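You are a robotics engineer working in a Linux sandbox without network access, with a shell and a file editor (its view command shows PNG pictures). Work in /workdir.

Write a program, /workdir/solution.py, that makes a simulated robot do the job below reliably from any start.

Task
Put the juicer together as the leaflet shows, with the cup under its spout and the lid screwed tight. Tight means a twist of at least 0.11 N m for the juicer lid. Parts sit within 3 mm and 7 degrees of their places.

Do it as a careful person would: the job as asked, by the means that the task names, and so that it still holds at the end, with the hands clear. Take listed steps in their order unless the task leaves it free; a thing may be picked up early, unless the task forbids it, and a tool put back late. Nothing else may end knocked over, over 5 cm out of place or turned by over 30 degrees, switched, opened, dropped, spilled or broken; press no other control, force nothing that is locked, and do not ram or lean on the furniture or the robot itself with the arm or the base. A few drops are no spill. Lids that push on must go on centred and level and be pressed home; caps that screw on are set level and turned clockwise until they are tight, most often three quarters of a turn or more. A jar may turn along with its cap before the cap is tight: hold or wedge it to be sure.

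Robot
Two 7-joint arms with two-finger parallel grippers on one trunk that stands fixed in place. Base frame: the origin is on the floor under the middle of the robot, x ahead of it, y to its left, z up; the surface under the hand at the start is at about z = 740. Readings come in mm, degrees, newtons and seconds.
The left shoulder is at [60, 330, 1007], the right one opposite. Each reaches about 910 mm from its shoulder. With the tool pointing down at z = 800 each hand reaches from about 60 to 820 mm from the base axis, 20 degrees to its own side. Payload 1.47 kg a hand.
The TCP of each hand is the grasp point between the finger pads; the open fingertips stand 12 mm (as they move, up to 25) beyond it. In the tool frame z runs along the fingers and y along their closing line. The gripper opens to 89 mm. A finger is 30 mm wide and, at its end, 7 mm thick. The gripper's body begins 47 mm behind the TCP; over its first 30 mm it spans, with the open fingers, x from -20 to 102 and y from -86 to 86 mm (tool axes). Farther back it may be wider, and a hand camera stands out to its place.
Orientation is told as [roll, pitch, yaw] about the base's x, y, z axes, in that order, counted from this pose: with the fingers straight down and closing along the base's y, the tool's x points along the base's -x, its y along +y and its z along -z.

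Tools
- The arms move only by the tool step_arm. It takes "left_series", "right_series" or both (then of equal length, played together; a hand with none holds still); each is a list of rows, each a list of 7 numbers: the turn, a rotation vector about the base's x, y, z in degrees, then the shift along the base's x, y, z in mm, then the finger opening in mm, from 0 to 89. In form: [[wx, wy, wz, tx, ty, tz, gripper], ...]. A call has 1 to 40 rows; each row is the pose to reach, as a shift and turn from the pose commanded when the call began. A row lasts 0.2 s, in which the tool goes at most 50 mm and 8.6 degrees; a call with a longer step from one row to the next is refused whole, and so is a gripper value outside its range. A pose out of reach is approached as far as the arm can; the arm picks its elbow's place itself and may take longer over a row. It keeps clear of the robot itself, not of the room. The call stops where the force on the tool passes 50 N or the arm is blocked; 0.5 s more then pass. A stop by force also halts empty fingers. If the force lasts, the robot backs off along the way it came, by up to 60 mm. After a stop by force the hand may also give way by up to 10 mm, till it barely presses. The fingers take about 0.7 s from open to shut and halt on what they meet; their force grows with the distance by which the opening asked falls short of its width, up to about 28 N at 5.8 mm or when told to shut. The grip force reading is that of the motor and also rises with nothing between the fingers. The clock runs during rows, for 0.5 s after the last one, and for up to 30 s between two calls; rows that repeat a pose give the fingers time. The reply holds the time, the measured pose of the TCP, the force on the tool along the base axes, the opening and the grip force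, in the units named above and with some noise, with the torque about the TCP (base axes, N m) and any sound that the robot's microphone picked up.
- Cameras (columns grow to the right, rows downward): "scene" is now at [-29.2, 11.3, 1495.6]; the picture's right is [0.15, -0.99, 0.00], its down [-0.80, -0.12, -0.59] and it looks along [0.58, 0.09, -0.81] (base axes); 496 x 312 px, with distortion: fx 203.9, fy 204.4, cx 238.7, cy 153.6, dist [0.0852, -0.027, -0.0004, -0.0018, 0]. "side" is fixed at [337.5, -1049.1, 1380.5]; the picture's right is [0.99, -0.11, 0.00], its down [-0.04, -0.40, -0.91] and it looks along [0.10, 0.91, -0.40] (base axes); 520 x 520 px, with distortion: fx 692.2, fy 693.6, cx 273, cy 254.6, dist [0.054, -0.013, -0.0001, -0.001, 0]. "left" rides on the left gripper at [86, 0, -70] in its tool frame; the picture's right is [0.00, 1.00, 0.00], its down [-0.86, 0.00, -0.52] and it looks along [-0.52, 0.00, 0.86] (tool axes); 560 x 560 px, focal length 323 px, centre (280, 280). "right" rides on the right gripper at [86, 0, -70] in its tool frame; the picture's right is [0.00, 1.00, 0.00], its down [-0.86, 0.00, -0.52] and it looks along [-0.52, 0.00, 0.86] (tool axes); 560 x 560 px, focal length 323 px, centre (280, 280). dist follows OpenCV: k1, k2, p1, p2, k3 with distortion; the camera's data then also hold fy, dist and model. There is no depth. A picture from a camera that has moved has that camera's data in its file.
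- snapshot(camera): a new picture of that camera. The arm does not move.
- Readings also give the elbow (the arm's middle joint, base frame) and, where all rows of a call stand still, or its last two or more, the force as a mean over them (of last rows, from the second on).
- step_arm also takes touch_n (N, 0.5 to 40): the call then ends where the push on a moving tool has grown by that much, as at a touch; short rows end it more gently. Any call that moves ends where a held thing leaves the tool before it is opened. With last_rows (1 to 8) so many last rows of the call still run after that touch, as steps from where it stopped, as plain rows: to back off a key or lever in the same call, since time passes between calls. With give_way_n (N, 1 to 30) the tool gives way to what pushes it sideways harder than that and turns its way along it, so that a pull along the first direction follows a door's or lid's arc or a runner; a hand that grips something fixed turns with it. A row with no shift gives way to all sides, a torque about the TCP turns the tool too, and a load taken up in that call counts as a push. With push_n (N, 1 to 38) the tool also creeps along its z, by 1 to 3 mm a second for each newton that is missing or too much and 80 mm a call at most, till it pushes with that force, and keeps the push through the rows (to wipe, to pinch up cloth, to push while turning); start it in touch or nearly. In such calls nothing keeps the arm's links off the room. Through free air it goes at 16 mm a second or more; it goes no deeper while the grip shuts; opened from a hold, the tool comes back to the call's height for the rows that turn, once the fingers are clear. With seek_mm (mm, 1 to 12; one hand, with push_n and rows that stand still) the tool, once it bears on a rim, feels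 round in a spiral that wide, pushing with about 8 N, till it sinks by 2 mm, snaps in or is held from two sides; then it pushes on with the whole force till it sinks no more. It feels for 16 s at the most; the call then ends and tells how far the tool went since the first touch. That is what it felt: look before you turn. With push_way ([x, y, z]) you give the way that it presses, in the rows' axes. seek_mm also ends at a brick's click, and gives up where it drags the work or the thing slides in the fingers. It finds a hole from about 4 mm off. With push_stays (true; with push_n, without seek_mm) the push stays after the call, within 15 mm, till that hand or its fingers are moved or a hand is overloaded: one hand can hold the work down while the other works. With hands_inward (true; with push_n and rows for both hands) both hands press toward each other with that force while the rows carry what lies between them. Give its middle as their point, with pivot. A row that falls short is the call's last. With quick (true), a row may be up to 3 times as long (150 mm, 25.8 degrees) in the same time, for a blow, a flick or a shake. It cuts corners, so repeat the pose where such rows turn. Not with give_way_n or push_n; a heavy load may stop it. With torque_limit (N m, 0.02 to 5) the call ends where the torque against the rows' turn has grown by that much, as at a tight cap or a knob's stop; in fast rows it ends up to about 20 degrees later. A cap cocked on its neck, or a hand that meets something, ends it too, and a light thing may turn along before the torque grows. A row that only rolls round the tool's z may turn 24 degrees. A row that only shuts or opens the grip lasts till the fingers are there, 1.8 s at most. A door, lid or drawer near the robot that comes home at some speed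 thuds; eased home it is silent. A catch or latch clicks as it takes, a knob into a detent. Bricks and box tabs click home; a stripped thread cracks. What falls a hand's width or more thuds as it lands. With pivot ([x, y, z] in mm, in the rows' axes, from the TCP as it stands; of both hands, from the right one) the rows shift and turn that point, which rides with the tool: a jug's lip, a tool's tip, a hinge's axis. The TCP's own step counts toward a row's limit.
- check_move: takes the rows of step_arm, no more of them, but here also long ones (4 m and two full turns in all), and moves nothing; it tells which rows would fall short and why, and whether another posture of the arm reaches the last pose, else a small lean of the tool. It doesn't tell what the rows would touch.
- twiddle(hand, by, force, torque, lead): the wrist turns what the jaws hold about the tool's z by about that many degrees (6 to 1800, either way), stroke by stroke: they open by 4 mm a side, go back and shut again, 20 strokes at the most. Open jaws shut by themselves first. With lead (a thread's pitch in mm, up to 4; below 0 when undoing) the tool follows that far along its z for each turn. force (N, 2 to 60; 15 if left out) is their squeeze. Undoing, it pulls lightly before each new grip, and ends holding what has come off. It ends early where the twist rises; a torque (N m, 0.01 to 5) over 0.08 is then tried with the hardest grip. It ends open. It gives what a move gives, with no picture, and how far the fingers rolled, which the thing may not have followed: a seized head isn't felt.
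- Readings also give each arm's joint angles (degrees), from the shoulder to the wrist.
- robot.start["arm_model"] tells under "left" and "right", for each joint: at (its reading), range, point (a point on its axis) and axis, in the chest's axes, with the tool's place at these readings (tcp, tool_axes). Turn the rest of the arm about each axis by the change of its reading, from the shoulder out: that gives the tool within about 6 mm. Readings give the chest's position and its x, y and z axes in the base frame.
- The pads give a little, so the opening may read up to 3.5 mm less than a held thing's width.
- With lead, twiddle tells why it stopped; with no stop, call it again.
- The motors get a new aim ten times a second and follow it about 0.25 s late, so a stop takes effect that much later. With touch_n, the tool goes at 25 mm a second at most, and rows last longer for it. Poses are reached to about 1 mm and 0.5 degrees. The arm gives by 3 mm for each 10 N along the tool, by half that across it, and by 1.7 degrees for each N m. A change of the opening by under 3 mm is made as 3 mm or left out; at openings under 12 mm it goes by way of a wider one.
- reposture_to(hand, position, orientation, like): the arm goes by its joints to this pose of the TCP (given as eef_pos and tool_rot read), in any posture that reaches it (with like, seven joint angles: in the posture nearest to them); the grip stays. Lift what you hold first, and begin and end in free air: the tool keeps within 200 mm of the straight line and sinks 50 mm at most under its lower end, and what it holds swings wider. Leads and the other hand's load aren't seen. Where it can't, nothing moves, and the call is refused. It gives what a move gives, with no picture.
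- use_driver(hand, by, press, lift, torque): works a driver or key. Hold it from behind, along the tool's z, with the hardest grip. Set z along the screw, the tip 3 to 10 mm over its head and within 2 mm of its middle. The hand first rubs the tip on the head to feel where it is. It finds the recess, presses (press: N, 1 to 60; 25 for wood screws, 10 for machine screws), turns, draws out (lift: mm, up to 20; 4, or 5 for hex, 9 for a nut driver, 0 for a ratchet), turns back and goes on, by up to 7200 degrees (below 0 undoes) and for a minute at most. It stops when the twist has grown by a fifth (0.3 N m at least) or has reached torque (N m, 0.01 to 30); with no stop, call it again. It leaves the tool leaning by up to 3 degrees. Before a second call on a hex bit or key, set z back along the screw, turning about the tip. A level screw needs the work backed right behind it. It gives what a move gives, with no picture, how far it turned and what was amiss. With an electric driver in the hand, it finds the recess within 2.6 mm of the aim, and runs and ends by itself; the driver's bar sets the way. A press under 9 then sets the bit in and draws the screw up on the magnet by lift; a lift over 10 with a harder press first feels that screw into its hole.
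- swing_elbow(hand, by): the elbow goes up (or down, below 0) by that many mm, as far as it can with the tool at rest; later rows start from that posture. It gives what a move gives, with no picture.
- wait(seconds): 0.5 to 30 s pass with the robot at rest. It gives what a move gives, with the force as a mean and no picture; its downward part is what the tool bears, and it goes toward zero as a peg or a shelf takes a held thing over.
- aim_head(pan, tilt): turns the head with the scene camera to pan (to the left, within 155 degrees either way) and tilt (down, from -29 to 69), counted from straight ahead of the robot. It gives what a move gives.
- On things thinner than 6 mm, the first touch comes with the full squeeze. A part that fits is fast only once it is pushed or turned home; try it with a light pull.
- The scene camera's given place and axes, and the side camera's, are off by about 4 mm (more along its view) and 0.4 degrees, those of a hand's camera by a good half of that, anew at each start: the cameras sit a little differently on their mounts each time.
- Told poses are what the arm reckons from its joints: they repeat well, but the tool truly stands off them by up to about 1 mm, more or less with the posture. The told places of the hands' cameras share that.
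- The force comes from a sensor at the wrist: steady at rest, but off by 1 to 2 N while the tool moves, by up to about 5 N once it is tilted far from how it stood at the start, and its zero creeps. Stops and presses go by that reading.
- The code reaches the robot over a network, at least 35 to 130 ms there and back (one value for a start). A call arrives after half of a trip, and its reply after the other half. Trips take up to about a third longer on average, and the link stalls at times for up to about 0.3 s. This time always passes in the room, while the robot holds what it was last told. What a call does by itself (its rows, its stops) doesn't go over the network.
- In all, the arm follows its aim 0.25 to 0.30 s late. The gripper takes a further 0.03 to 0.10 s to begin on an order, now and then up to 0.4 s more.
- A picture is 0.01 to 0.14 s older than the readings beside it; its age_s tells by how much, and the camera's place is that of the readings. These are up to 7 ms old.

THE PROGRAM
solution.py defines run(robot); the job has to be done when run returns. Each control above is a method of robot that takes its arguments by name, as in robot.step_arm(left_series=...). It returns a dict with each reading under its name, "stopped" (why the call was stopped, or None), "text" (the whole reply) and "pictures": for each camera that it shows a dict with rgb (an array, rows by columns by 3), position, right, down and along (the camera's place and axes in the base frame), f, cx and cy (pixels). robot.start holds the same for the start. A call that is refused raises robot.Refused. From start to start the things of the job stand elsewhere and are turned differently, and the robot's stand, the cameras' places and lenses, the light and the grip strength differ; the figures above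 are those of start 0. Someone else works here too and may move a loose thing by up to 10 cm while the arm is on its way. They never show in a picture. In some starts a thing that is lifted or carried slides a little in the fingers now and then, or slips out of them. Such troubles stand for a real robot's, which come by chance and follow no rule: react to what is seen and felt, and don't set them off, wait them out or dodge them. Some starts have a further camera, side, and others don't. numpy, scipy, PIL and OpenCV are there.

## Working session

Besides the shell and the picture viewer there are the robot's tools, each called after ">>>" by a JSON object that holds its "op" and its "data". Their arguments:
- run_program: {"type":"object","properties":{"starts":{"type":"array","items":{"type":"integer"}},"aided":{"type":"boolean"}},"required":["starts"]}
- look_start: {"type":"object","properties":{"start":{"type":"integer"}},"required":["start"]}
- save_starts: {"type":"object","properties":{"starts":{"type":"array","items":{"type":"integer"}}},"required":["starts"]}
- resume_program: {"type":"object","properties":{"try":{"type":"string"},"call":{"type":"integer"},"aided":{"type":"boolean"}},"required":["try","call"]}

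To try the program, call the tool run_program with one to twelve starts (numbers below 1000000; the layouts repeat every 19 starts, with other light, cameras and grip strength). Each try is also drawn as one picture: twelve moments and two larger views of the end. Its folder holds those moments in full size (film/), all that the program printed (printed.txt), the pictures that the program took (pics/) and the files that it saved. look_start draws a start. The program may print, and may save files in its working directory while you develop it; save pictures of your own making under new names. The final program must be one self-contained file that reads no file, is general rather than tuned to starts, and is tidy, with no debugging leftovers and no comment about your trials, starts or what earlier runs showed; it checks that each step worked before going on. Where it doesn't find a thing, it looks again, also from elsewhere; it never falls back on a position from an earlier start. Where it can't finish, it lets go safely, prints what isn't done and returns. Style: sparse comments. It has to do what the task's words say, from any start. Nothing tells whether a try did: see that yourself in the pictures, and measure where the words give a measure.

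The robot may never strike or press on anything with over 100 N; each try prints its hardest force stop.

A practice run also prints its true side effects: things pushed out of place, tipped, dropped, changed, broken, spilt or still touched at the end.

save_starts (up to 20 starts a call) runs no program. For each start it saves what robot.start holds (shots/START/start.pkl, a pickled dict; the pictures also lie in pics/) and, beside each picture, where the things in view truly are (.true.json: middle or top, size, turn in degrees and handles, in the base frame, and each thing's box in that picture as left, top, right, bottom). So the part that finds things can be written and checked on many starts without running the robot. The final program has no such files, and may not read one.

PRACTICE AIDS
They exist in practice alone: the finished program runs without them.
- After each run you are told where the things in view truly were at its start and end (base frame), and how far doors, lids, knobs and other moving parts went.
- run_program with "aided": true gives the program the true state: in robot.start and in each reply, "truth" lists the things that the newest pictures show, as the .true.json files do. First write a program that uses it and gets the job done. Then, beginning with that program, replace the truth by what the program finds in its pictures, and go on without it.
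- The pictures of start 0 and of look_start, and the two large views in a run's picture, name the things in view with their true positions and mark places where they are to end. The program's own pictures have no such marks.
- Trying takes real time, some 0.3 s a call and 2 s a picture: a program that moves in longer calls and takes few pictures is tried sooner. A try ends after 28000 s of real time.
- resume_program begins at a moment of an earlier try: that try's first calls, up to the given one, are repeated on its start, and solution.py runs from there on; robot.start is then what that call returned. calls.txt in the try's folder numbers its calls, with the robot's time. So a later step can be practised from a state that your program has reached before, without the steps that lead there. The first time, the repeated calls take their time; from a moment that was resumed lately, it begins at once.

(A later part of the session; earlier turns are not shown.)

View /tmp/a.png

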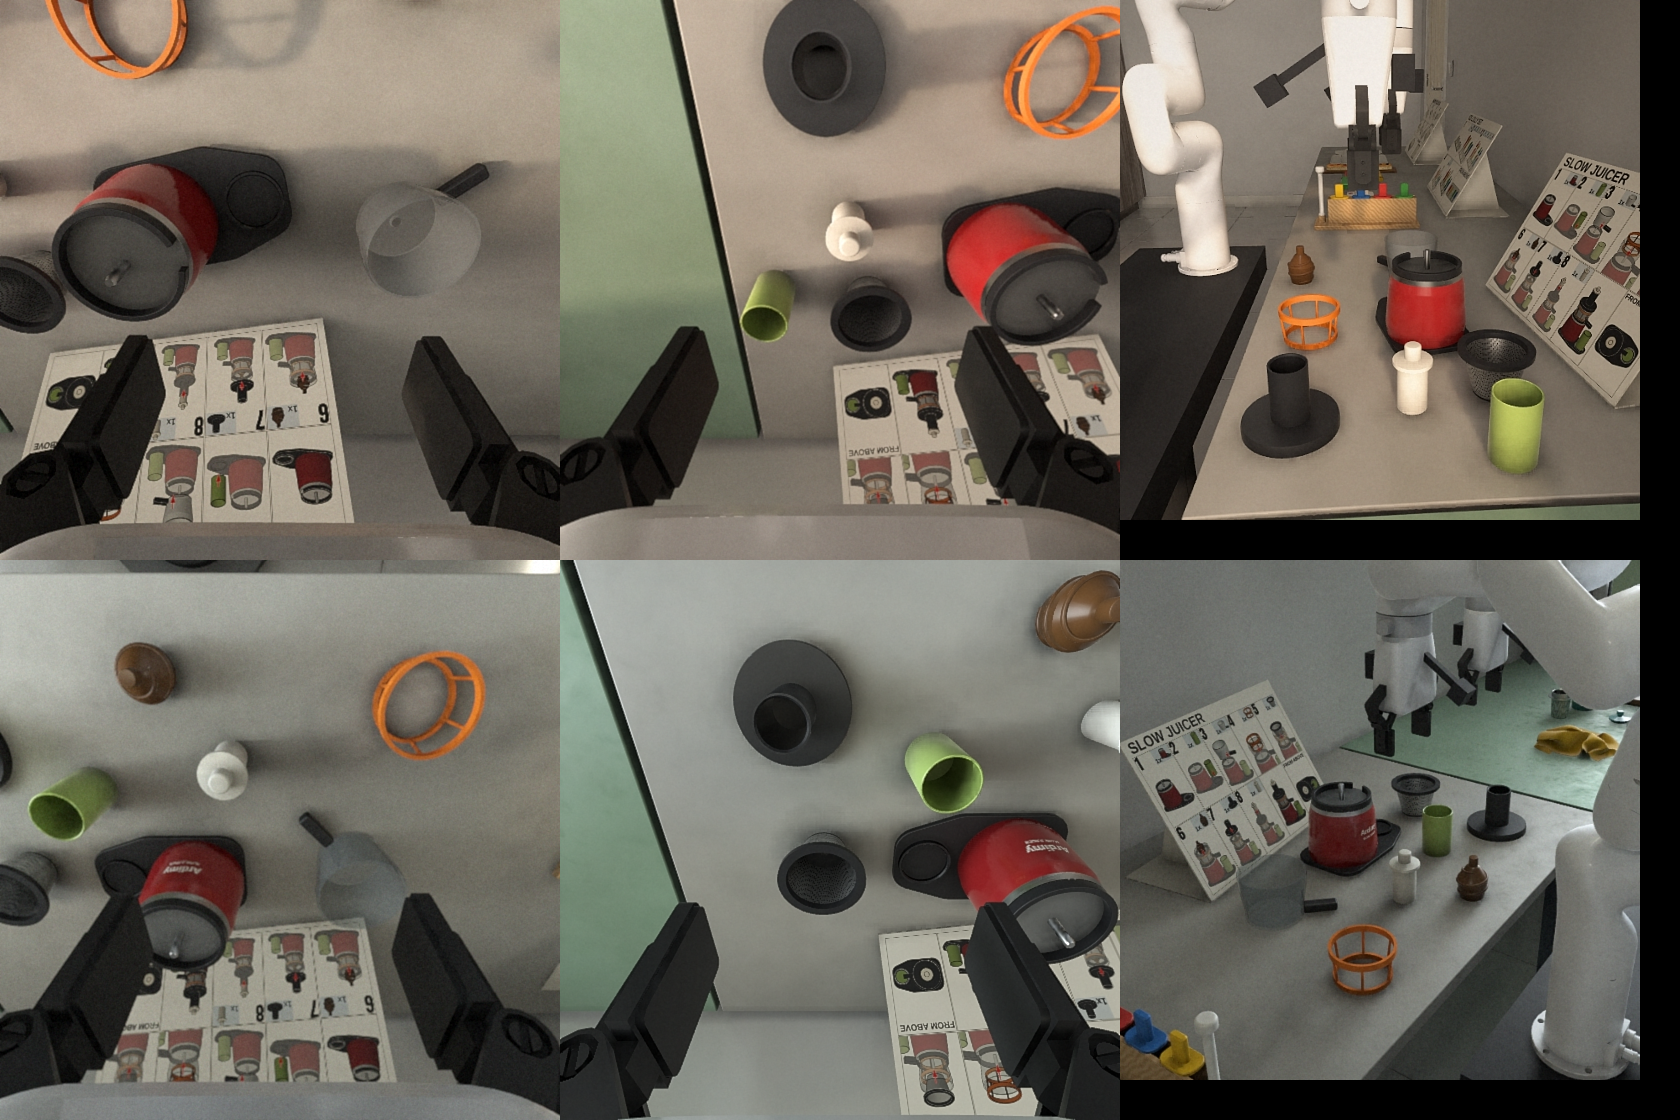

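```bash
mkdir -p /workdir/dev; cd /workdir; cat > dev/base.py <<'EOF'
import numpy as np, cv2, pickle, os
from scipy.spatial.transform import Rotation as Rot
R0=np.diag([-1.,1.,-1.])
def rpy(r,p,y): return Rot.from_euler('xyz',[r,p,y],degrees=True).as_matrix()@R0
class Dev:
    def __init__(s,robot):
        s.r=robot; s.last=robot.start; s.grip={h:89.0 if robot.start[h+'_finger_gap']>86 else 0.0 for h in('left','right')}; s.n=0
        s.truth={}; s.upd(robot.start)
    def upd(s,rep):
        s.last=rep
        tr=rep.get('truth')
        if tr:
            for t in (tr['things'] if isinstance(tr,dict) and 'things' in tr else tr):
                if isinstance(t,dict): s.truth[t['name']]=t
        return rep
    def pose(s,h): return np.array(s.last[h+'_eef_pos'],float), rpy(*s.last[h+'_tool_rot'])
    def go(s,h,p=None,R=None,g=None,v=40,w=8,hold=0,**kw):
        p0,Ra=s.pose(h)
        p=p0 if p is None else np.array(p,float); R=Ra if R is None else R
        if g is not None: s.grip[h]=g
        rv=Rot.from_matrix(R@Ra.T).as_rotvec(degrees=True); d=p-p0
        n=int(max(1,np.ceil(np.linalg.norm(d)/v),np.ceil(np.linalg.norm(rv)/w)))
        rows=[[*(rv*(i+1)/n),*(d*(i+1)/n),s.grip[h]] for i in range(n)]
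        rows+=[rows[-1]]*hold
        rows=[[float(x) for x in r] for r in rows]
        return s.upd(s.r.step_arm(**{h+'_series':rows[:40]},**kw))
    def snap(s,c,tag=''):
        rep=s.upd(s.r.snapshot(camera=c)); pic=rep['pictures'][c]
        s.n+=1
        pickle.dump(dict(pic=pic,rep={k:v for k,v in rep.items() if k!='pictures'}),open(f'snap_{s.n:03d}_{tag}.pkl','wb'))
        return pic
    def look(s,h,target,dist,yaw=0,pitch=0,roll=0,off=(0,0),tag=''):
        R=rpy(roll,pitch,yaw)
        al=R@np.array([-0.518,0,0.855]); dn=R@np.array([-0.855,0,-0.518]); rt=R@np.array([0,1.,0])
        cam=np.array(target)-dist*(al+off[0]*rt+off[1]*dn)
        p=cam-R@np.array([86,0,-70.])
        rep=s.go(h,p,R)
        print(tag,'want',p.round(1),'got',rep[h+'_eef_pos'],rep[h+'_tool_rot'],rep['stopped'])
        return s.snap(h,tag)
EOF
cat dev/base.py > solution.py; cat >> solution.py <<'EOF'
def run(robot):
    D=Dev(robot)
    print(robot.start.get('truth'))
    print(os.getcwd())
    r=D.go('right',[380,-400,1100]); print(r['text']); print(r.keys(), r['pictures'].keys())
    c=np.array([757,-27,873.]); u=np.array([0.174,-0.985,0]); 
    D.look('left',c,330,yaw=10,pitch=-30,off=(0,-0.2),tag='leaf')
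    for a in (-110,0,110):
        for b in (60,-60):
            D.look('left',c+a*u+np.array([0.45,0.08,0.89])*b,190,yaw=10,pitch=-22,off=(0,-0.25),tag='leaf')
    r=D.go('left',[400,100,1100],rpy(0,0,0)); print(r['text'])
EOF
```

```text
(no output)
```

>>> {"op": "run_program", "data": {"starts": [15], "aided": true}}

```text
start 15: the program crashed; ended at 3 s after 3 calls; force stops 0; side effects: none; picture: runs/002_start15/film.png
truly, at the start (base frame, mm): juicer motor middle [491.0, 9.0, 816.0], turned 102.0 degrees; juice cup middle [563.0, -327.0, 782.0], turned 93.0 degrees; juicer bowl middle [489.0, 265.0, 782.0], turned 128.0 degrees; wiper cage middle [310.0, -22.0, 768.0], turned -161.0 degrees; juicer sieve middle [574.0, -196.0, 774.0], turned -82.0 degrees; juicer auger middle [273.0, 228.0, 778.0], turned -175.0 degrees; food pusher middle [458.0, -225.0, 786.0], turned -138.0 degrees; juicer lid middle [303.0, -251.0, 783.0], turned -4.0 degrees; juicer leaflet middle [779.0, -23.0, 873.0], turned -80.0 degrees
truly, at the end (base frame, mm): juicer motor middle [491.0, 9.0, 816.0], turned 102.0 degrees; juice cup middle [563.0, -327.0, 782.0], turned 93.0 degrees; juicer bowl middle [489.0, 265.0, 782.0], turned 128.0 degrees; wiper cage middle [310.0, -22.0, 768.0], turned -161.0 degrees; juicer sieve middle [574.0, -196.0, 774.0], turned -82.0 degrees; juicer auger middle [273.0, 228.0, 778.0], turned -175.0 degrees; food pusher middle [458.0, -225.0, 786.0], turned -138.0 degrees; juicer lid middle [303.0, -251.0, 783.0], turned -4.0 degrees; juicer leaflet middle [779.0, -23.0, 873.0], turned -80.0 degrees
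op_z': [740.0, 832.0]}, {'name': 'juicer lid', 'centre': [303.0, -251.0, 783.0], 'size': [122.0, 122.0, 87.0], 'yaw': -4.0, 'tilt': 0, 'foot_top_z': [740.0, 827.0]}, {'name': 'juicer leaflet', 'centre': [779.0, -23.0, 873.0], 'size': [420.0, 193.0, 265.0], 'yaw': -80.0, 'tilt': 0, 'foot_top_z': [740.0, 1005.0]}]
/workdir/runs/002_start15
time_s: 1.6
left_eef_pos: [449.9, 108.0, 1040.2]
left_tool_rot: [0.0, 0.0, 0.0]
left_force: [0.0, 0.4, -0.3]
left_torque: [-0.05, 0.0, 0.0]
left_finger_gap: 88.8
left_gripper_force: 0.1
left_joint angles: [27.4, -5.9, 2.2, 111.4, 0.2, 74.5, -150.5]
left_elbow: [79.1, 318.2, 1303.9]
right_eef_pos: [379.6, -400.3, 1099.9]
right_tool_rot: [0.1, 0.0, 0.0]
right_force: [0.3, 0.4, -0.1]
right_torque: [-0.02, 0.04, 0.0]
right_finger_gap: 88.8
right_gripper_force: 0.0
right_joint angles: [64.1, -52.6, -44.2, 119.2, -34.3, 101.6, -154.2]
right_elbow: [0.9, -535.2, 1214.9]
right joints allow a turn about the tool's z of: [360.0, -60.0]
chest position: [-0.0, 0.2, 1006.7]
chest axes: [[1.0, -0.0001, 0.0], [0.0001, 1.0, -0.0001], [0.0, 0.0001, 1.0]]
head pan, tilt: [-1.8, 57.3]
dict_keys(['stopped', 'text', 'time_s', 'left_eef_pos', 'left_tool_rot', 'left_force', 'left_torque', 'left_finger_gap', 'left_gripper_force', 'left_joint angles', 'left_elbow', 'right_eef_pos', 'right_tool_rot', 'right_force', 'right_torque', 'right_finger_gap', 'right_gripper_force', 'right_joint angles', 'right_elbow', "right joints allow a turn about the tool's z of", 'chest position', 'chest axes', 'head pan, tilt', 'truth', 'pictures']) dict_keys([])
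leaf want [ 611.4  -52.7 1072.1] got [611.2, -52.9, 1072.8] [0.2, -30.0, 10.2] None
Traceback (most recent call last):
  File "solution.py", line 49, in run
    D.look('left',c+a*u+np.array([0.45,0.08,0.89])*b,190,yaw=10,pitch=-22,off=(0,-0.25),tag='leaf')
    ~~~~~~^^^^^^^^^^^^^^^^^^^^^^^^^^^^^^^^^^^^^^^^^^^^^^^^^^^^^^^^^^^^^^^^^^^^^^^^^^^^^^^^^^^^^^^^^
  File "solution.py", line 37, in look
    rep=s.go(h,p,R)
  File "solution.py", line 18, in go
    p0,Ra=s.pose(h)
          ~~~~~~^^^
  File "solution.py", line 16, in pose
    def pose(s,h): return np.array(s.last[h+'_eef_pos'],float), rpy(*s.last[h+'_tool_rot'])
                                   ~~~~~~^^^^^^^^^^^^^^
KeyError: 'left_eef_pos'
```

```bash
cd /workdir; sed -i 's/        s.last=rep$/        s.last={**s.last,**rep}/; s/rep={k:v for k,v in rep.items() if k!=.pictures.}/rep={k:v for k,v in s.last.items() if k!="pictures"}/' dev/base.py solution.py; sed -i "/print(robot.start.get('truth'))/d" solution.py; grep -n "s.last" dev/base.py | head; ls runs/002_start15 runs/002_start15/*; cat runs/002_start15/calls.txt | cut -c1-300
```

```text
7:        s.r=robot; s.last=robot.start; s.grip={h:89.0 if robot.start[h+'_finger_gap']>86 else 0.0 for h in('left','right')}; s.n=0
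10:        s.last={**s.last,**rep}
16:    def pose(s,h): return np.array(s.last[h+'_eef_pos'],float), rpy(*s.last[h+'_tool_rot'])
30:        pickle.dump(dict(pic=pic,rep={k:v for k,v in s.last.items() if k!="pictures"}),open(f'snap_{s.n:03d}_{tag}.pkl','wb'))
runs/002_start15/calls.txt
runs/002_start15/film.png
runs/002_start15/printed.txt
runs/002_start15/snap_001_leaf.pkl
runs/002_start15/solution.py

runs/002_start15:
calls.txt
film
film.png
pics
printed.txt
snap_001_leaf.pkl
solution.py

runs/002_start15/film:
00_0s.png
01_0s.png
02_0s.png
03_0s.png
04_0s.png
05_0s.png
06_3s.png
07_3s.png
08_3s.png
09_3s.png
10_3s.png
11_3s.png

runs/002_start15/pics:
000_left.json
000_left.png
000_right.json
000_right.png
000_scene.json
000_scene.png
000_side.json
000_side.png
003_left.json
003_left.png
1 1.6 s step_arm
2 3.4 s step_arm
3 3.4 s snapshot
```

>>> {"op": "run_program", "data": {"starts": [15], "aided": true}}

```text
start 15: the program ran to its end; ended at 19 s after 16 calls; force stops 0; side effects: none; picture: runs/003_start15/film.png
truly, at the start (base frame, mm): juicer motor middle [491.0, 9.0, 816.0], turned 102.0 degrees; juice cup middle [563.0, -327.0, 782.0], turned 93.0 degrees; juicer bowl middle [489.0, 265.0, 782.0], turned 128.0 degrees; wiper cage middle [310.0, -22.0, 768.0], turned -161.0 degrees; juicer sieve middle [574.0, -196.0, 774.0], turned -82.0 degrees; juicer auger middle [273.0, 228.0, 778.0], turned -175.0 degrees; food pusher middle [458.0, -225.0, 786.0], turned -138.0 degrees; juicer lid middle [303.0, -251.0, 783.0], turned -4.0 degrees; juicer leaflet middle [779.0, -23.0, 873.0], turned -80.0 degrees
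truly, at the end (base frame, mm): juicer motor middle [491.0, 9.0, 816.0], turned 102.0 degrees; juice cup middle [563.0, -327.0, 782.0], turned 93.0 degrees; juicer bowl middle [489.0, 265.0, 782.0], turned 128.0 degrees; wiper cage middle [310.0, -22.0, 768.0], turned -161.0 degrees; juicer sieve middle [574.0, -196.0, 774.0], turned -82.0 degrees; juicer auger middle [273.0, 228.0, 778.0], turned -175.0 degrees; food pusher middle [458.0, -225.0, 786.0], turned -138.0 degrees; juicer lid middle [303.0, -251.0, 783.0], turned -4.0 degrees
.0, 0.0, 0.0]
left_force: [0.0, 0.2, -0.2]
left_torque: [-0.02, -0.01, 0.0]
left_finger_gap: 88.8
left_gripper_force: 0.1
left_joint angles: [27.4, -5.9, 2.2, 111.4, 0.2, 74.5, -150.5]
left_elbow: [79.1, 318.2, 1303.9]
right_eef_pos: [380.4, -399.8, 1099.5]
right_tool_rot: [-0.1, 0.1, 0.0]
right_force: [0.2, 0.1, -0.1]
right_torque: [-0.01, 0.02, 0.0]
right_finger_gap: 88.8
right_gripper_force: 0.1
right_joint angles: [64.2, -52.2, -44.2, 119.1, -34.2, 101.4, -154.3]
right_elbow: [2.1, -534.1, 1216.0]
right joints allow a turn about the tool's z of: [360.0, -60.0]
chest position: [-0.0, 0.1, 1006.7]
chest axes: [[1.0, 0.0, 0.0], [0.0, 1.0, 0.0], [0.0, 0.0, 1.0]]
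head pan, tilt: [-1.8, 57.3]
dict_keys(['stopped', 'text', 'time_s', 'left_eef_pos', 'left_tool_rot', 'left_force', 'left_torque', 'left_finger_gap', 'left_gripper_force', 'left_joint angles', 'left_elbow', 'right_eef_pos', 'right_tool_rot', 'right_force', 'right_torque', 'right_finger_gap', 'right_gripper_force', 'right_joint angles', 'right_elbow', "right joints allow a turn about the tool's z of", 'chest position', 'chest axes', 'head pan, tilt', 'truth', 'pictures']) dict_keys([])
leaf want [ 611.4  -52.7 1072.1] got [611.1, -52.0, 1072.4] [0.0, -30.0, 9.8] None
leaf want [ 747.4   83.1 1045.5] got [747.8, 82.0, 1046.2] [-0.1, -22.2, 10.1] None
leaf want [693.4  73.5 938.7] got [693.8, 73.4, 937.3] [0.1, -22.0, 10.0] None
leaf want [ 766.6  -25.3 1045.5] got [744.2, 5.1, 1012.8] [0.1, -21.8, 10.0] None
leaf want [712.6 -34.9 938.7] got [712.7, -34.6, 939.5] [0.0, -21.9, 10.1] None
leaf want [ 785.7 -133.6 1045.5] got [726.3, -54.7, 961.2] [0.0, -21.9, 10.0] None
leaf want [ 731.7 -143.2  938.7] got [725.4, -57.4, 960.1] [-0.2, -22.1, 10.1] None
time_s: 19.1
left_eef_pos: [400.3, 99.1, 1099.8]
left_tool_rot: [0.0, 0.1, 0.2]
left_force: [0.0, -0.2, 0.4]
left_torque: [0.02, 0.0, 0.0]
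left_finger_gap: 88.8
left_gripper_force: 0.2
left_joint angles: [28.6, -12.7, 4.8, 108.5, 1.1, 84.3, -146.6]
left_elbow: [46.0, 332.9, 1303.9]
right_eef_pos: [380.0, -399.3, 1099.8]
right_tool_rot: [-0.1, 0.1, 0.0]
right_force: [0.2, 0.1, -0.2]
right_torque: [-0.02, 0.02, 0.01]
right_finger_gap: 88.8
right_gripper_force: 0.1
right_joint angles: [64.1, -52.2, -44.2, 119.1, -34.2, 101.4, -154.2]
right_elbow: [2.0, -533.0, 1216.0]
left joints allow a turn about the tool's z of: [30.0, -330.0]
chest position: [-0.0, 0.1, 1006.7]
chest axes: [[1.0, 0.0, 0.0], [0.0, 1.0, 0.0], [0.0, 0.0, 1.0]]
head pan, tilt: [-1.8, 57.3]
```

```bash
cd /workdir; cat > dev/mont.py <<'EOF'
import sys,glob
from PIL import Image
out=sys.argv[1]; cols=int(sys.argv[2]); rot=int(sys.argv[3]); sz=int(sys.argv[4]); fs=sys.argv[5:]
rows=(len(fs)+cols-1)//cols
W=Image.new('RGB',(sz*cols,sz*rows))
for i,f in enumerate(fs):
    im=Image.open(f).convert('RGB').rotate(rot)
    k=sz/max(im.size); im=im.resize((int(im.size[0]*k),int(im.size[1]*k)),Image.LANCZOS)
    W.paste(im,((i%cols)*sz,(i//cols)*sz))
W.save(out)
EOF
ls runs/003_start15/pics/*.png; cd runs/003_start15/pics; python3 /workdir/dev/mont.py /tmp/a.png 2 180 900 003_left.png 005_left.png 007_left.png 011_left.png
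```

```text
runs/003_start15/pics/000_left.png
runs/003_start15/pics/000_right.png
runs/003_start15/pics/000_scene.png
runs/003_start15/pics/000_side.png
runs/003_start15/pics/003_left.png
runs/003_start15/pics/006_left.png
runs/003_start15/pics/008_left.png
runs/003_start15/pics/010_left.png
runs/003_start15/pics/013_left.png
runs/003_start15/pics/015_left.png
runs/003_start15/pics/017_left.pngTraceback (most recent call last):
  File "/workdir/dev/mont.py", line 7, in <module>
    im=Image.open(f).convert('RGB').rotate(rot)
       ~~~~~~~~~~^^^
    fp = builtins.open(filename, "rb")
FileNotFoundError: [Errno 2] No such file or directory: '005_left.png'
```

View /tmp/a.png

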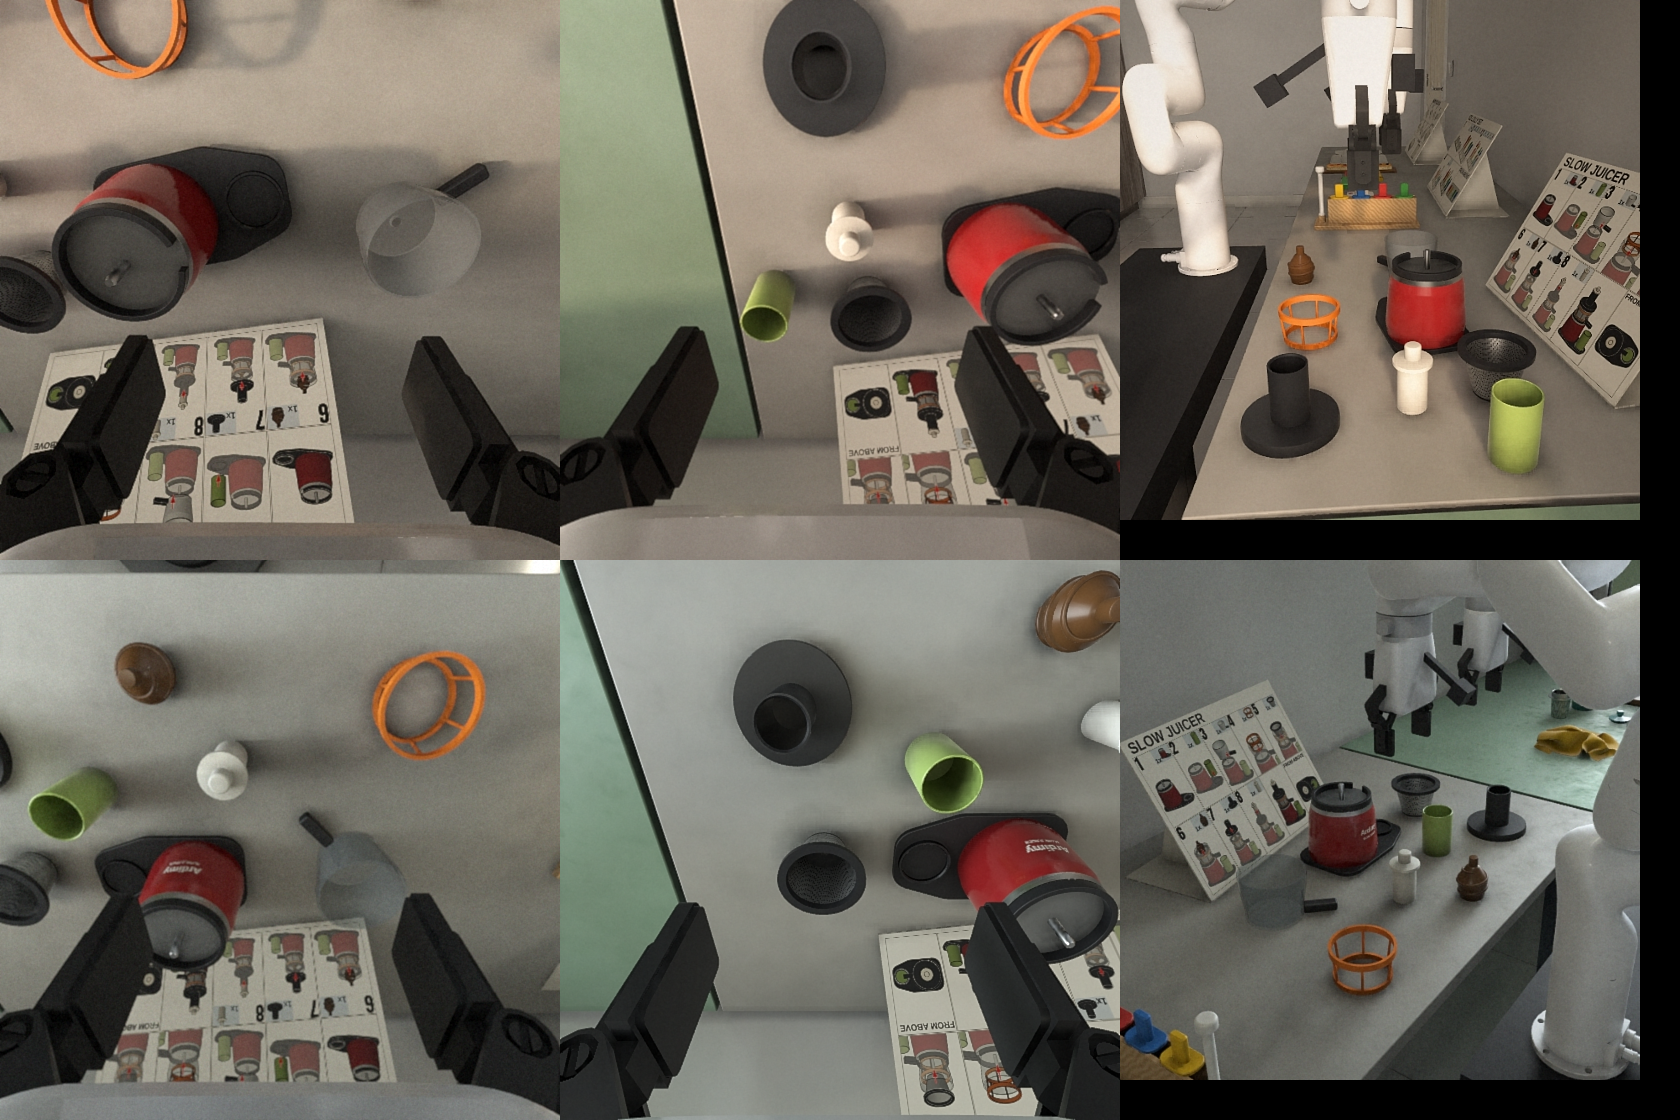

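```bash
cd /workdir/runs/003_start15/pics; python3 /workdir/dev/mont.py /tmp/a.png 3 180 660 003_left.png 006_left.png 008_left.png 010_left.png 013_left.png 017_left.png
```

```text
(no output)
```

View /tmp/a.png

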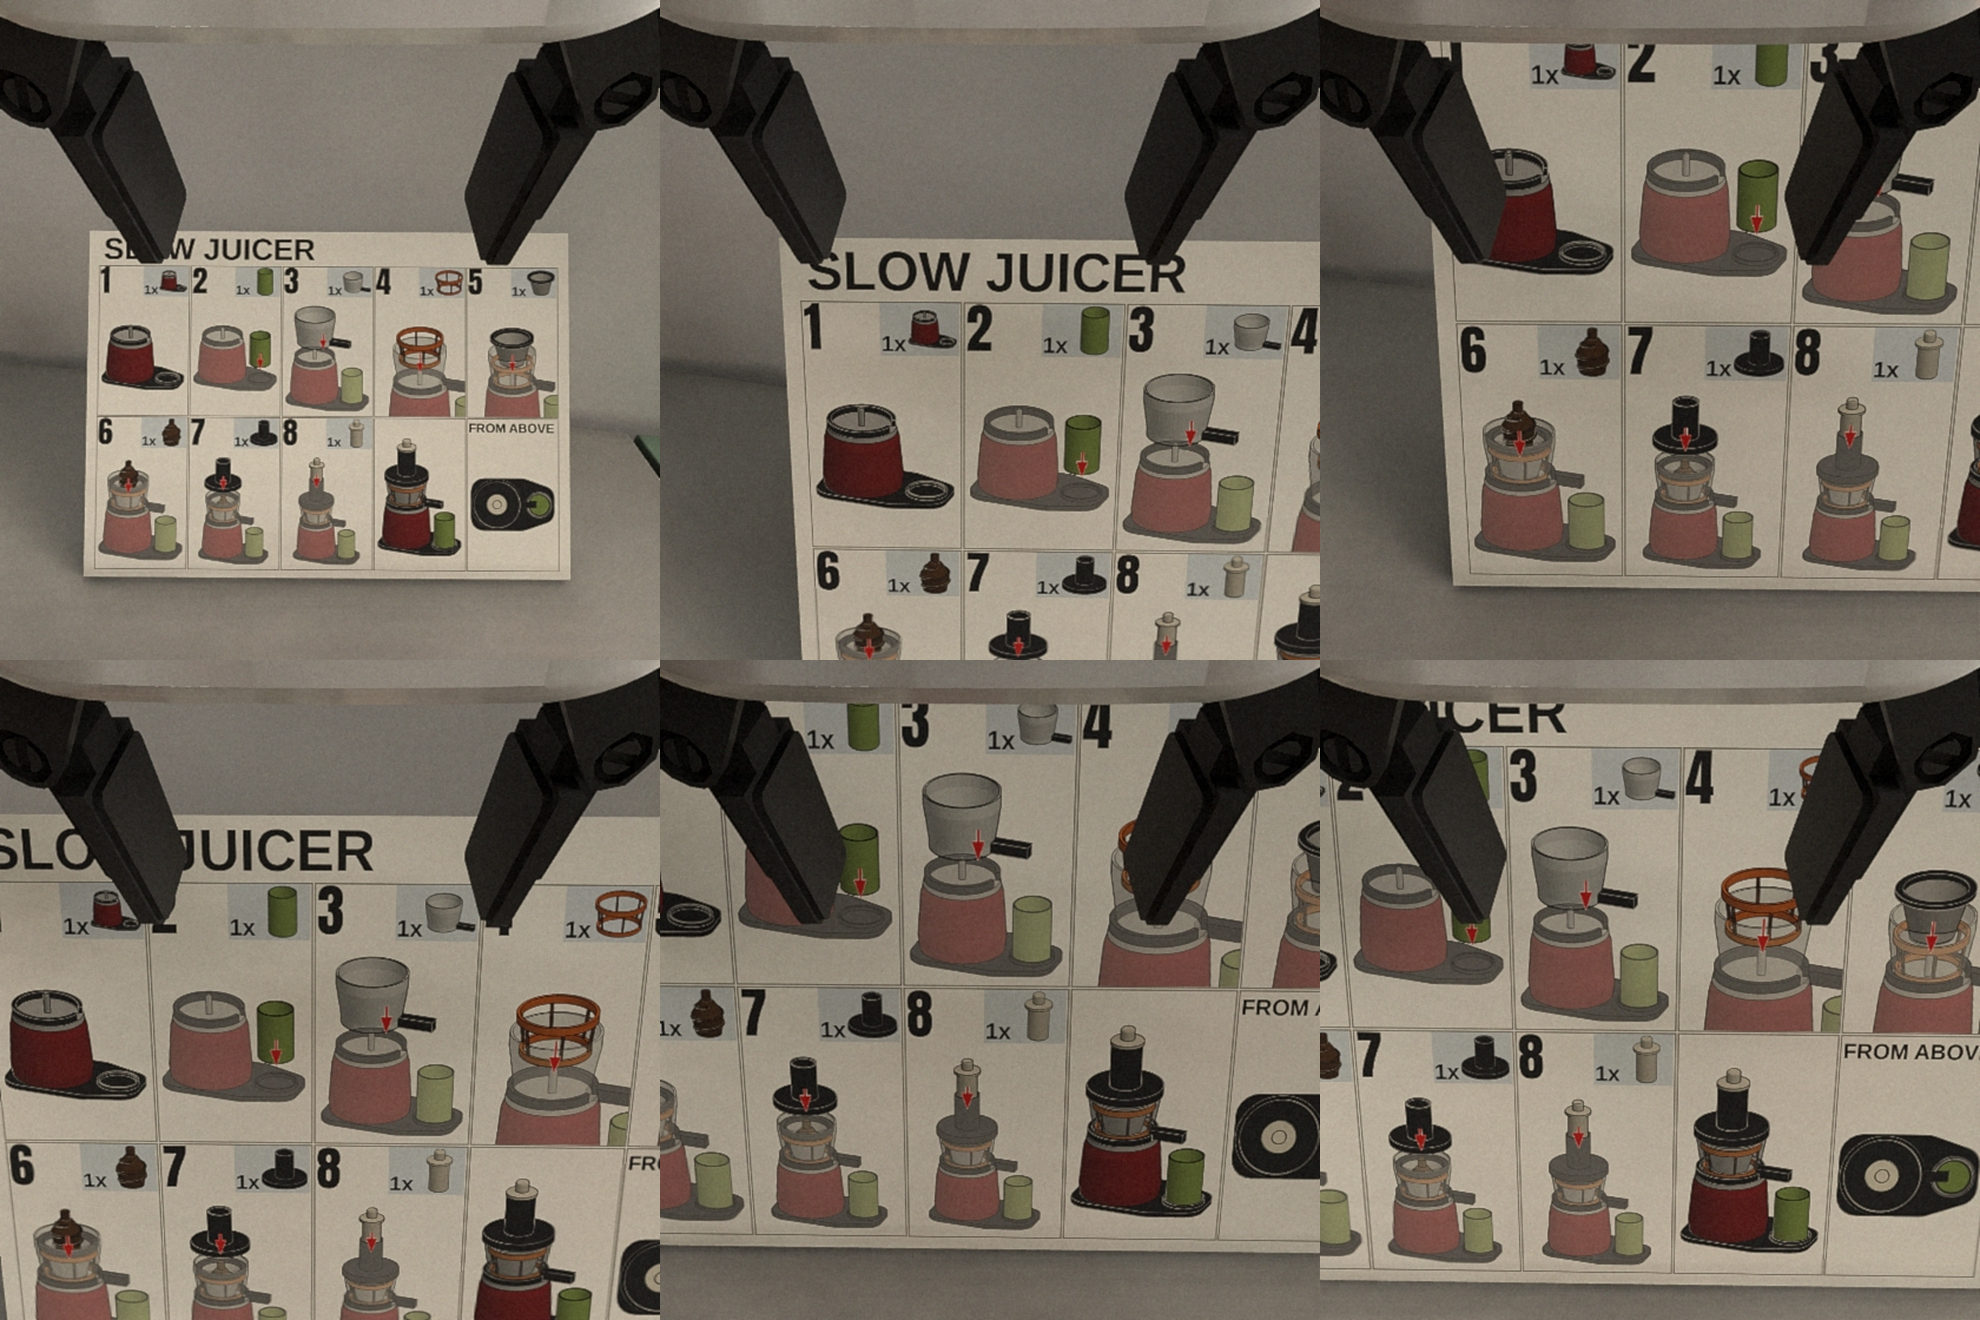

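```bash
cd /workdir; cat dev/base.py > solution.py; cat >> solution.py <<'EOF'
def run(robot):
    D=Dev(robot)
    T=dict(D.truth)
    def c(n,z): return np.array([*T[n]['centre'][:2],z])
    D.go('right',[380,-400,1100])
    h='left'
    D.look(h,c('juicer motor',870)+[0,-20,0],260,pitch=15,off=(0,-0.15),tag='motor')
    D.look(h,c('juicer motor',870)+[0,-20,0],210,pitch=0,off=(0,-0.15),tag='motor')
    D.look(h,c('juicer motor',820)+[0,0,0],290,pitch=-35,off=(0,-0.15),tag='motor')
    D.go(h,[450,200,1080],rpy(0,0,-40))
    D.look(h,c('juicer motor',830)+[0,0,0],290,yaw=-78,pitch=-15,off=(0,-0.15),tag='motor')
    D.look(h,c('juicer motor',750)+[-15,68,0],250,yaw=-78,pitch=15,off=(0,-0.15),tag='seat')
    D.go(h,[450,200,1080],rpy(0,0,0))
    D.look(h,c('juicer bowl',790),220,pitch=20,off=(0,-0.15),tag='bowl')
    D.look(h,c('juicer bowl',790),220,pitch=0,off=(0,-0.15),tag='bowl')
    D.look(h,c('juicer bowl',790),230,yaw=-10,pitch=-25,off=(0,-0.15),tag='bowl')
    D.go(h,[350,230,1000],rpy(0,0,0))
    D.look(h,c('juicer auger',790),180,pitch=20,off=(0,-0.15),tag='auger')
    D.go(h,[300,300,1000],rpy(0,0,-80))
    D.look(h,c('juicer auger',785),190,yaw=-100,pitch=-30,off=(0,-0.15),tag='auger')
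    D.look(h,c('juicer auger',785),190,yaw=-100,pitch=-50,off=(0,-0.0),tag='auger')
    D.go(h,[300,200,1050],rpy(0,0,-80))
    D.look(h,c('wiper cage',775),200,yaw=-90,pitch=-25,off=(0,-0.15),tag='cage')
    D.look(h,c('wiper cage',775),200,yaw=-90,pitch=25,off=(0,-0.15),tag='cage')
    D.go(h,[350,350,1100],rpy(0,0,0))
    h='right'
    D.look(h,c('juicer sieve',790),200,pitch=20,off=(0,-0.15),tag='sieve')
    D.go(h,[500,-330,1050],rpy(0,0,0))
    D.look(h,c('juice cup',790),200,pitch=20,off=(0,-0.15),tag='cup')
    D.look(h,c('juice cup',790),200,pitch=-25,yaw=20,off=(0,-0.15),tag='cup')
    D.go(h,[450,-330,1050],rpy(0,0,60))
    D.look(h,c('food pusher',790),200,pitch=-30,yaw=90,off=(0,-0.15),tag='pusher')
    D.go(h,[400,-330,1050],rpy(0,0,90))
    D.look(h,c('juicer lid',790),220,pitch=-35,yaw=90,off=(0,-0.15),tag='lid')
    D.look(h,c('juicer lid',790),220,pitch=25,yaw=90,off=(0,-0.15),tag='lid')
    D.go(h,[450,-330,1080],rpy(0,0,90))
    D.look(h,c('juicer sieve',780),220,pitch=-10,yaw=130,off=(0,-0.15),tag='sieve')
    D.go(h,[450,-330,1080],rpy(0,0,90))
EOF
```

```text
(no output)
```

>>> {"op": "run_program", "data": {"starts": [15], "aided": true}}

```text
start 15: the program ran to its end; ended at 58 s after 52 calls; force stops 0; side effects: none; picture: runs/004_start15/film.png
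truly, at the start (base frame, mm): juicer motor middle [491.0, 9.0, 816.0], turned 102.0 degrees; juice cup middle [563.0, -327.0, 782.0], turned 93.0 degrees; juicer bowl middle [489.0, 265.0, 782.0], turned 128.0 degrees; wiper cage middle [310.0, -22.0, 768.0], turned -161.0 degrees; juicer sieve middle [574.0, -196.0, 774.0], turned -82.0 degrees; juicer auger middle [273.0, 228.0, 778.0], turned -175.0 degrees; food pusher middle [458.0, -225.0, 786.0], turned -138.0 degrees; juicer lid middle [303.0, -251.0, 783.0], turned -4.0 degrees; juicer leaflet middle [779.0, -23.0, 873.0], turned -80.0 degrees
truly, at the end (base frame, mm): juicer motor middle [491.0, 9.0, 816.0], turned 102.0 degrees; juice cup middle [563.0, -327.0, 782.0], turned 93.0 degrees; juicer bowl middle [489.0, 265.0, 782.0], turned 128.0 degrees; wiper cage middle [310.0, -22.0, 768.0], turned -161.0 degrees; juicer sieve middle [574.0, -196.0, 774.0], turned -82.0 degrees; juicer auger middle [273.0, 228.0, 778.0], turned -175.0 degrees; food pusher middle [458.0, -225.0, 786.0], turned -138.0 degrees; juicer lid middle [303.0, -251.0, 783.0], turned -4.0 degrees; carrying handle middle [295.0, 635.0, 830.0], turned -90.0 degrees; lolly stick middle [345.0, 635.0, 809.0], turned -90.0 degrees; lolly stick middle [405.0, 635.0, 809.0], turned -90.0 degrees; lolly stick middle [465.0, 635.0, 809.0], turned -90.0 degrees; lolly stick middle [525.0, 635.0, 809.0], turned -90.0 degrees; stick holder middle [420.0, 635.0, 780.0], turned -90.0 degrees
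motor want [ 520.8  -11.  1040.6] got [520.5, -11.1, 1039.6] [0.1, 15.0, 0.1] None
motor want [495.2 -11.  995.9] got [496.0, -11.2, 996.8] [0.1, 0.3, -0.1] None
motor want [353.9   9.  968.7] got [353.0, 8.9, 968.6] [-0.4, -35.4, 0.2] None
motor want [ 474.8   85.3 1016.7] got [473.4, 91.9, 1021.2] [-0.3, -14.3, -75.9] None
seat want [482.5  46.5 910.6] got [477.4, 69.4, 963.2] [-0.1, 0.6, -76.8] None
bowl want [535.5 265.  917. ] got [536.0, 264.1, 915.8] [0.2, 20.2, 0.1] None
bowl want [489.3 265.  925.2] got [488.8, 265.4, 925.8] [0.1, -0.2, 0.2] None
bowl want [425.6 276.2 919.4] got [426.3, 276.3, 919.6] [0.1, -24.7, -10.1] None
auger want [321.4 228.  876.6] got [321.4, 228.4, 875.9] [0.2, 20.5, 0.0] None
auger want [280.5 270.6 883.8] got [296.8, 293.9, 979.6] [-1.0, -5.4, -83.1] None
auger want [286.7 305.6 834.9] got [296.8, 294.1, 979.7] [-1.0, -5.3, -83.1] None
cage want [310.  20. 884.] got [309.6, 20.7, 883.2] [0.2, -24.6, -90.4] None
cage want [310.  -78.5 877.2] got [310.5, -60.6, 879.1] [0.1, 15.4, -90.0] None
sieve want [ 621.4 -196.   896.8] got [622.6, -197.4, 898.5] [-0.1, 19.9, -0.1] None
cup want [ 610.4 -327.   896.8] got [611.4, -326.8, 896.7] [0.2, 20.6, -0.3] None
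cup want [ 523.6 -341.3  899. ] got [523.6, -341.9, 898.9] [-0.1, -25.2, 19.8] None
pusher want [ 458.  -276.3  895. ] got [450.0, -322.8, 1027.4] [1.1, -4.1, 64.5] None
lid want [ 303.  -328.3  900.9] got [434.0, -322.1, 1016.0] [1.7, -7.0, 67.2] None
lid want [ 303.  -193.6  912.4] got [302.0, -193.3, 912.6] [-0.4, 25.1, 89.6] None
sieve want [ 588.9 -213.8  913.2] got [377.4, -261.9, 996.5] [0.0, 12.4, 90.0] None
```

```bash
cd /workdir/runs/004_start15/pics; F=$(ls *.png | grep -v ^000); echo $F; python3 /workdir/dev/mont.py /tmp/a.png 4 180 500 $(echo $F | cut -d' ' -f1-12);  python3 /workdir/dev/mont.py /tmp/b.png 4 180 500 $(echo $F | cut -d' ' -f13-24)
```

```text
003_left.png 005_left.png 008_left.png 011_left.png 014_left.png 017_left.png 020_left.png 022_left.png 025_left.png 029_left.png 031_left.png 035_left.png 037_left.png 041_right.png 045_right.png 047_right.png 051_right.png 054_right.png 057_right.png 060_right.png
```

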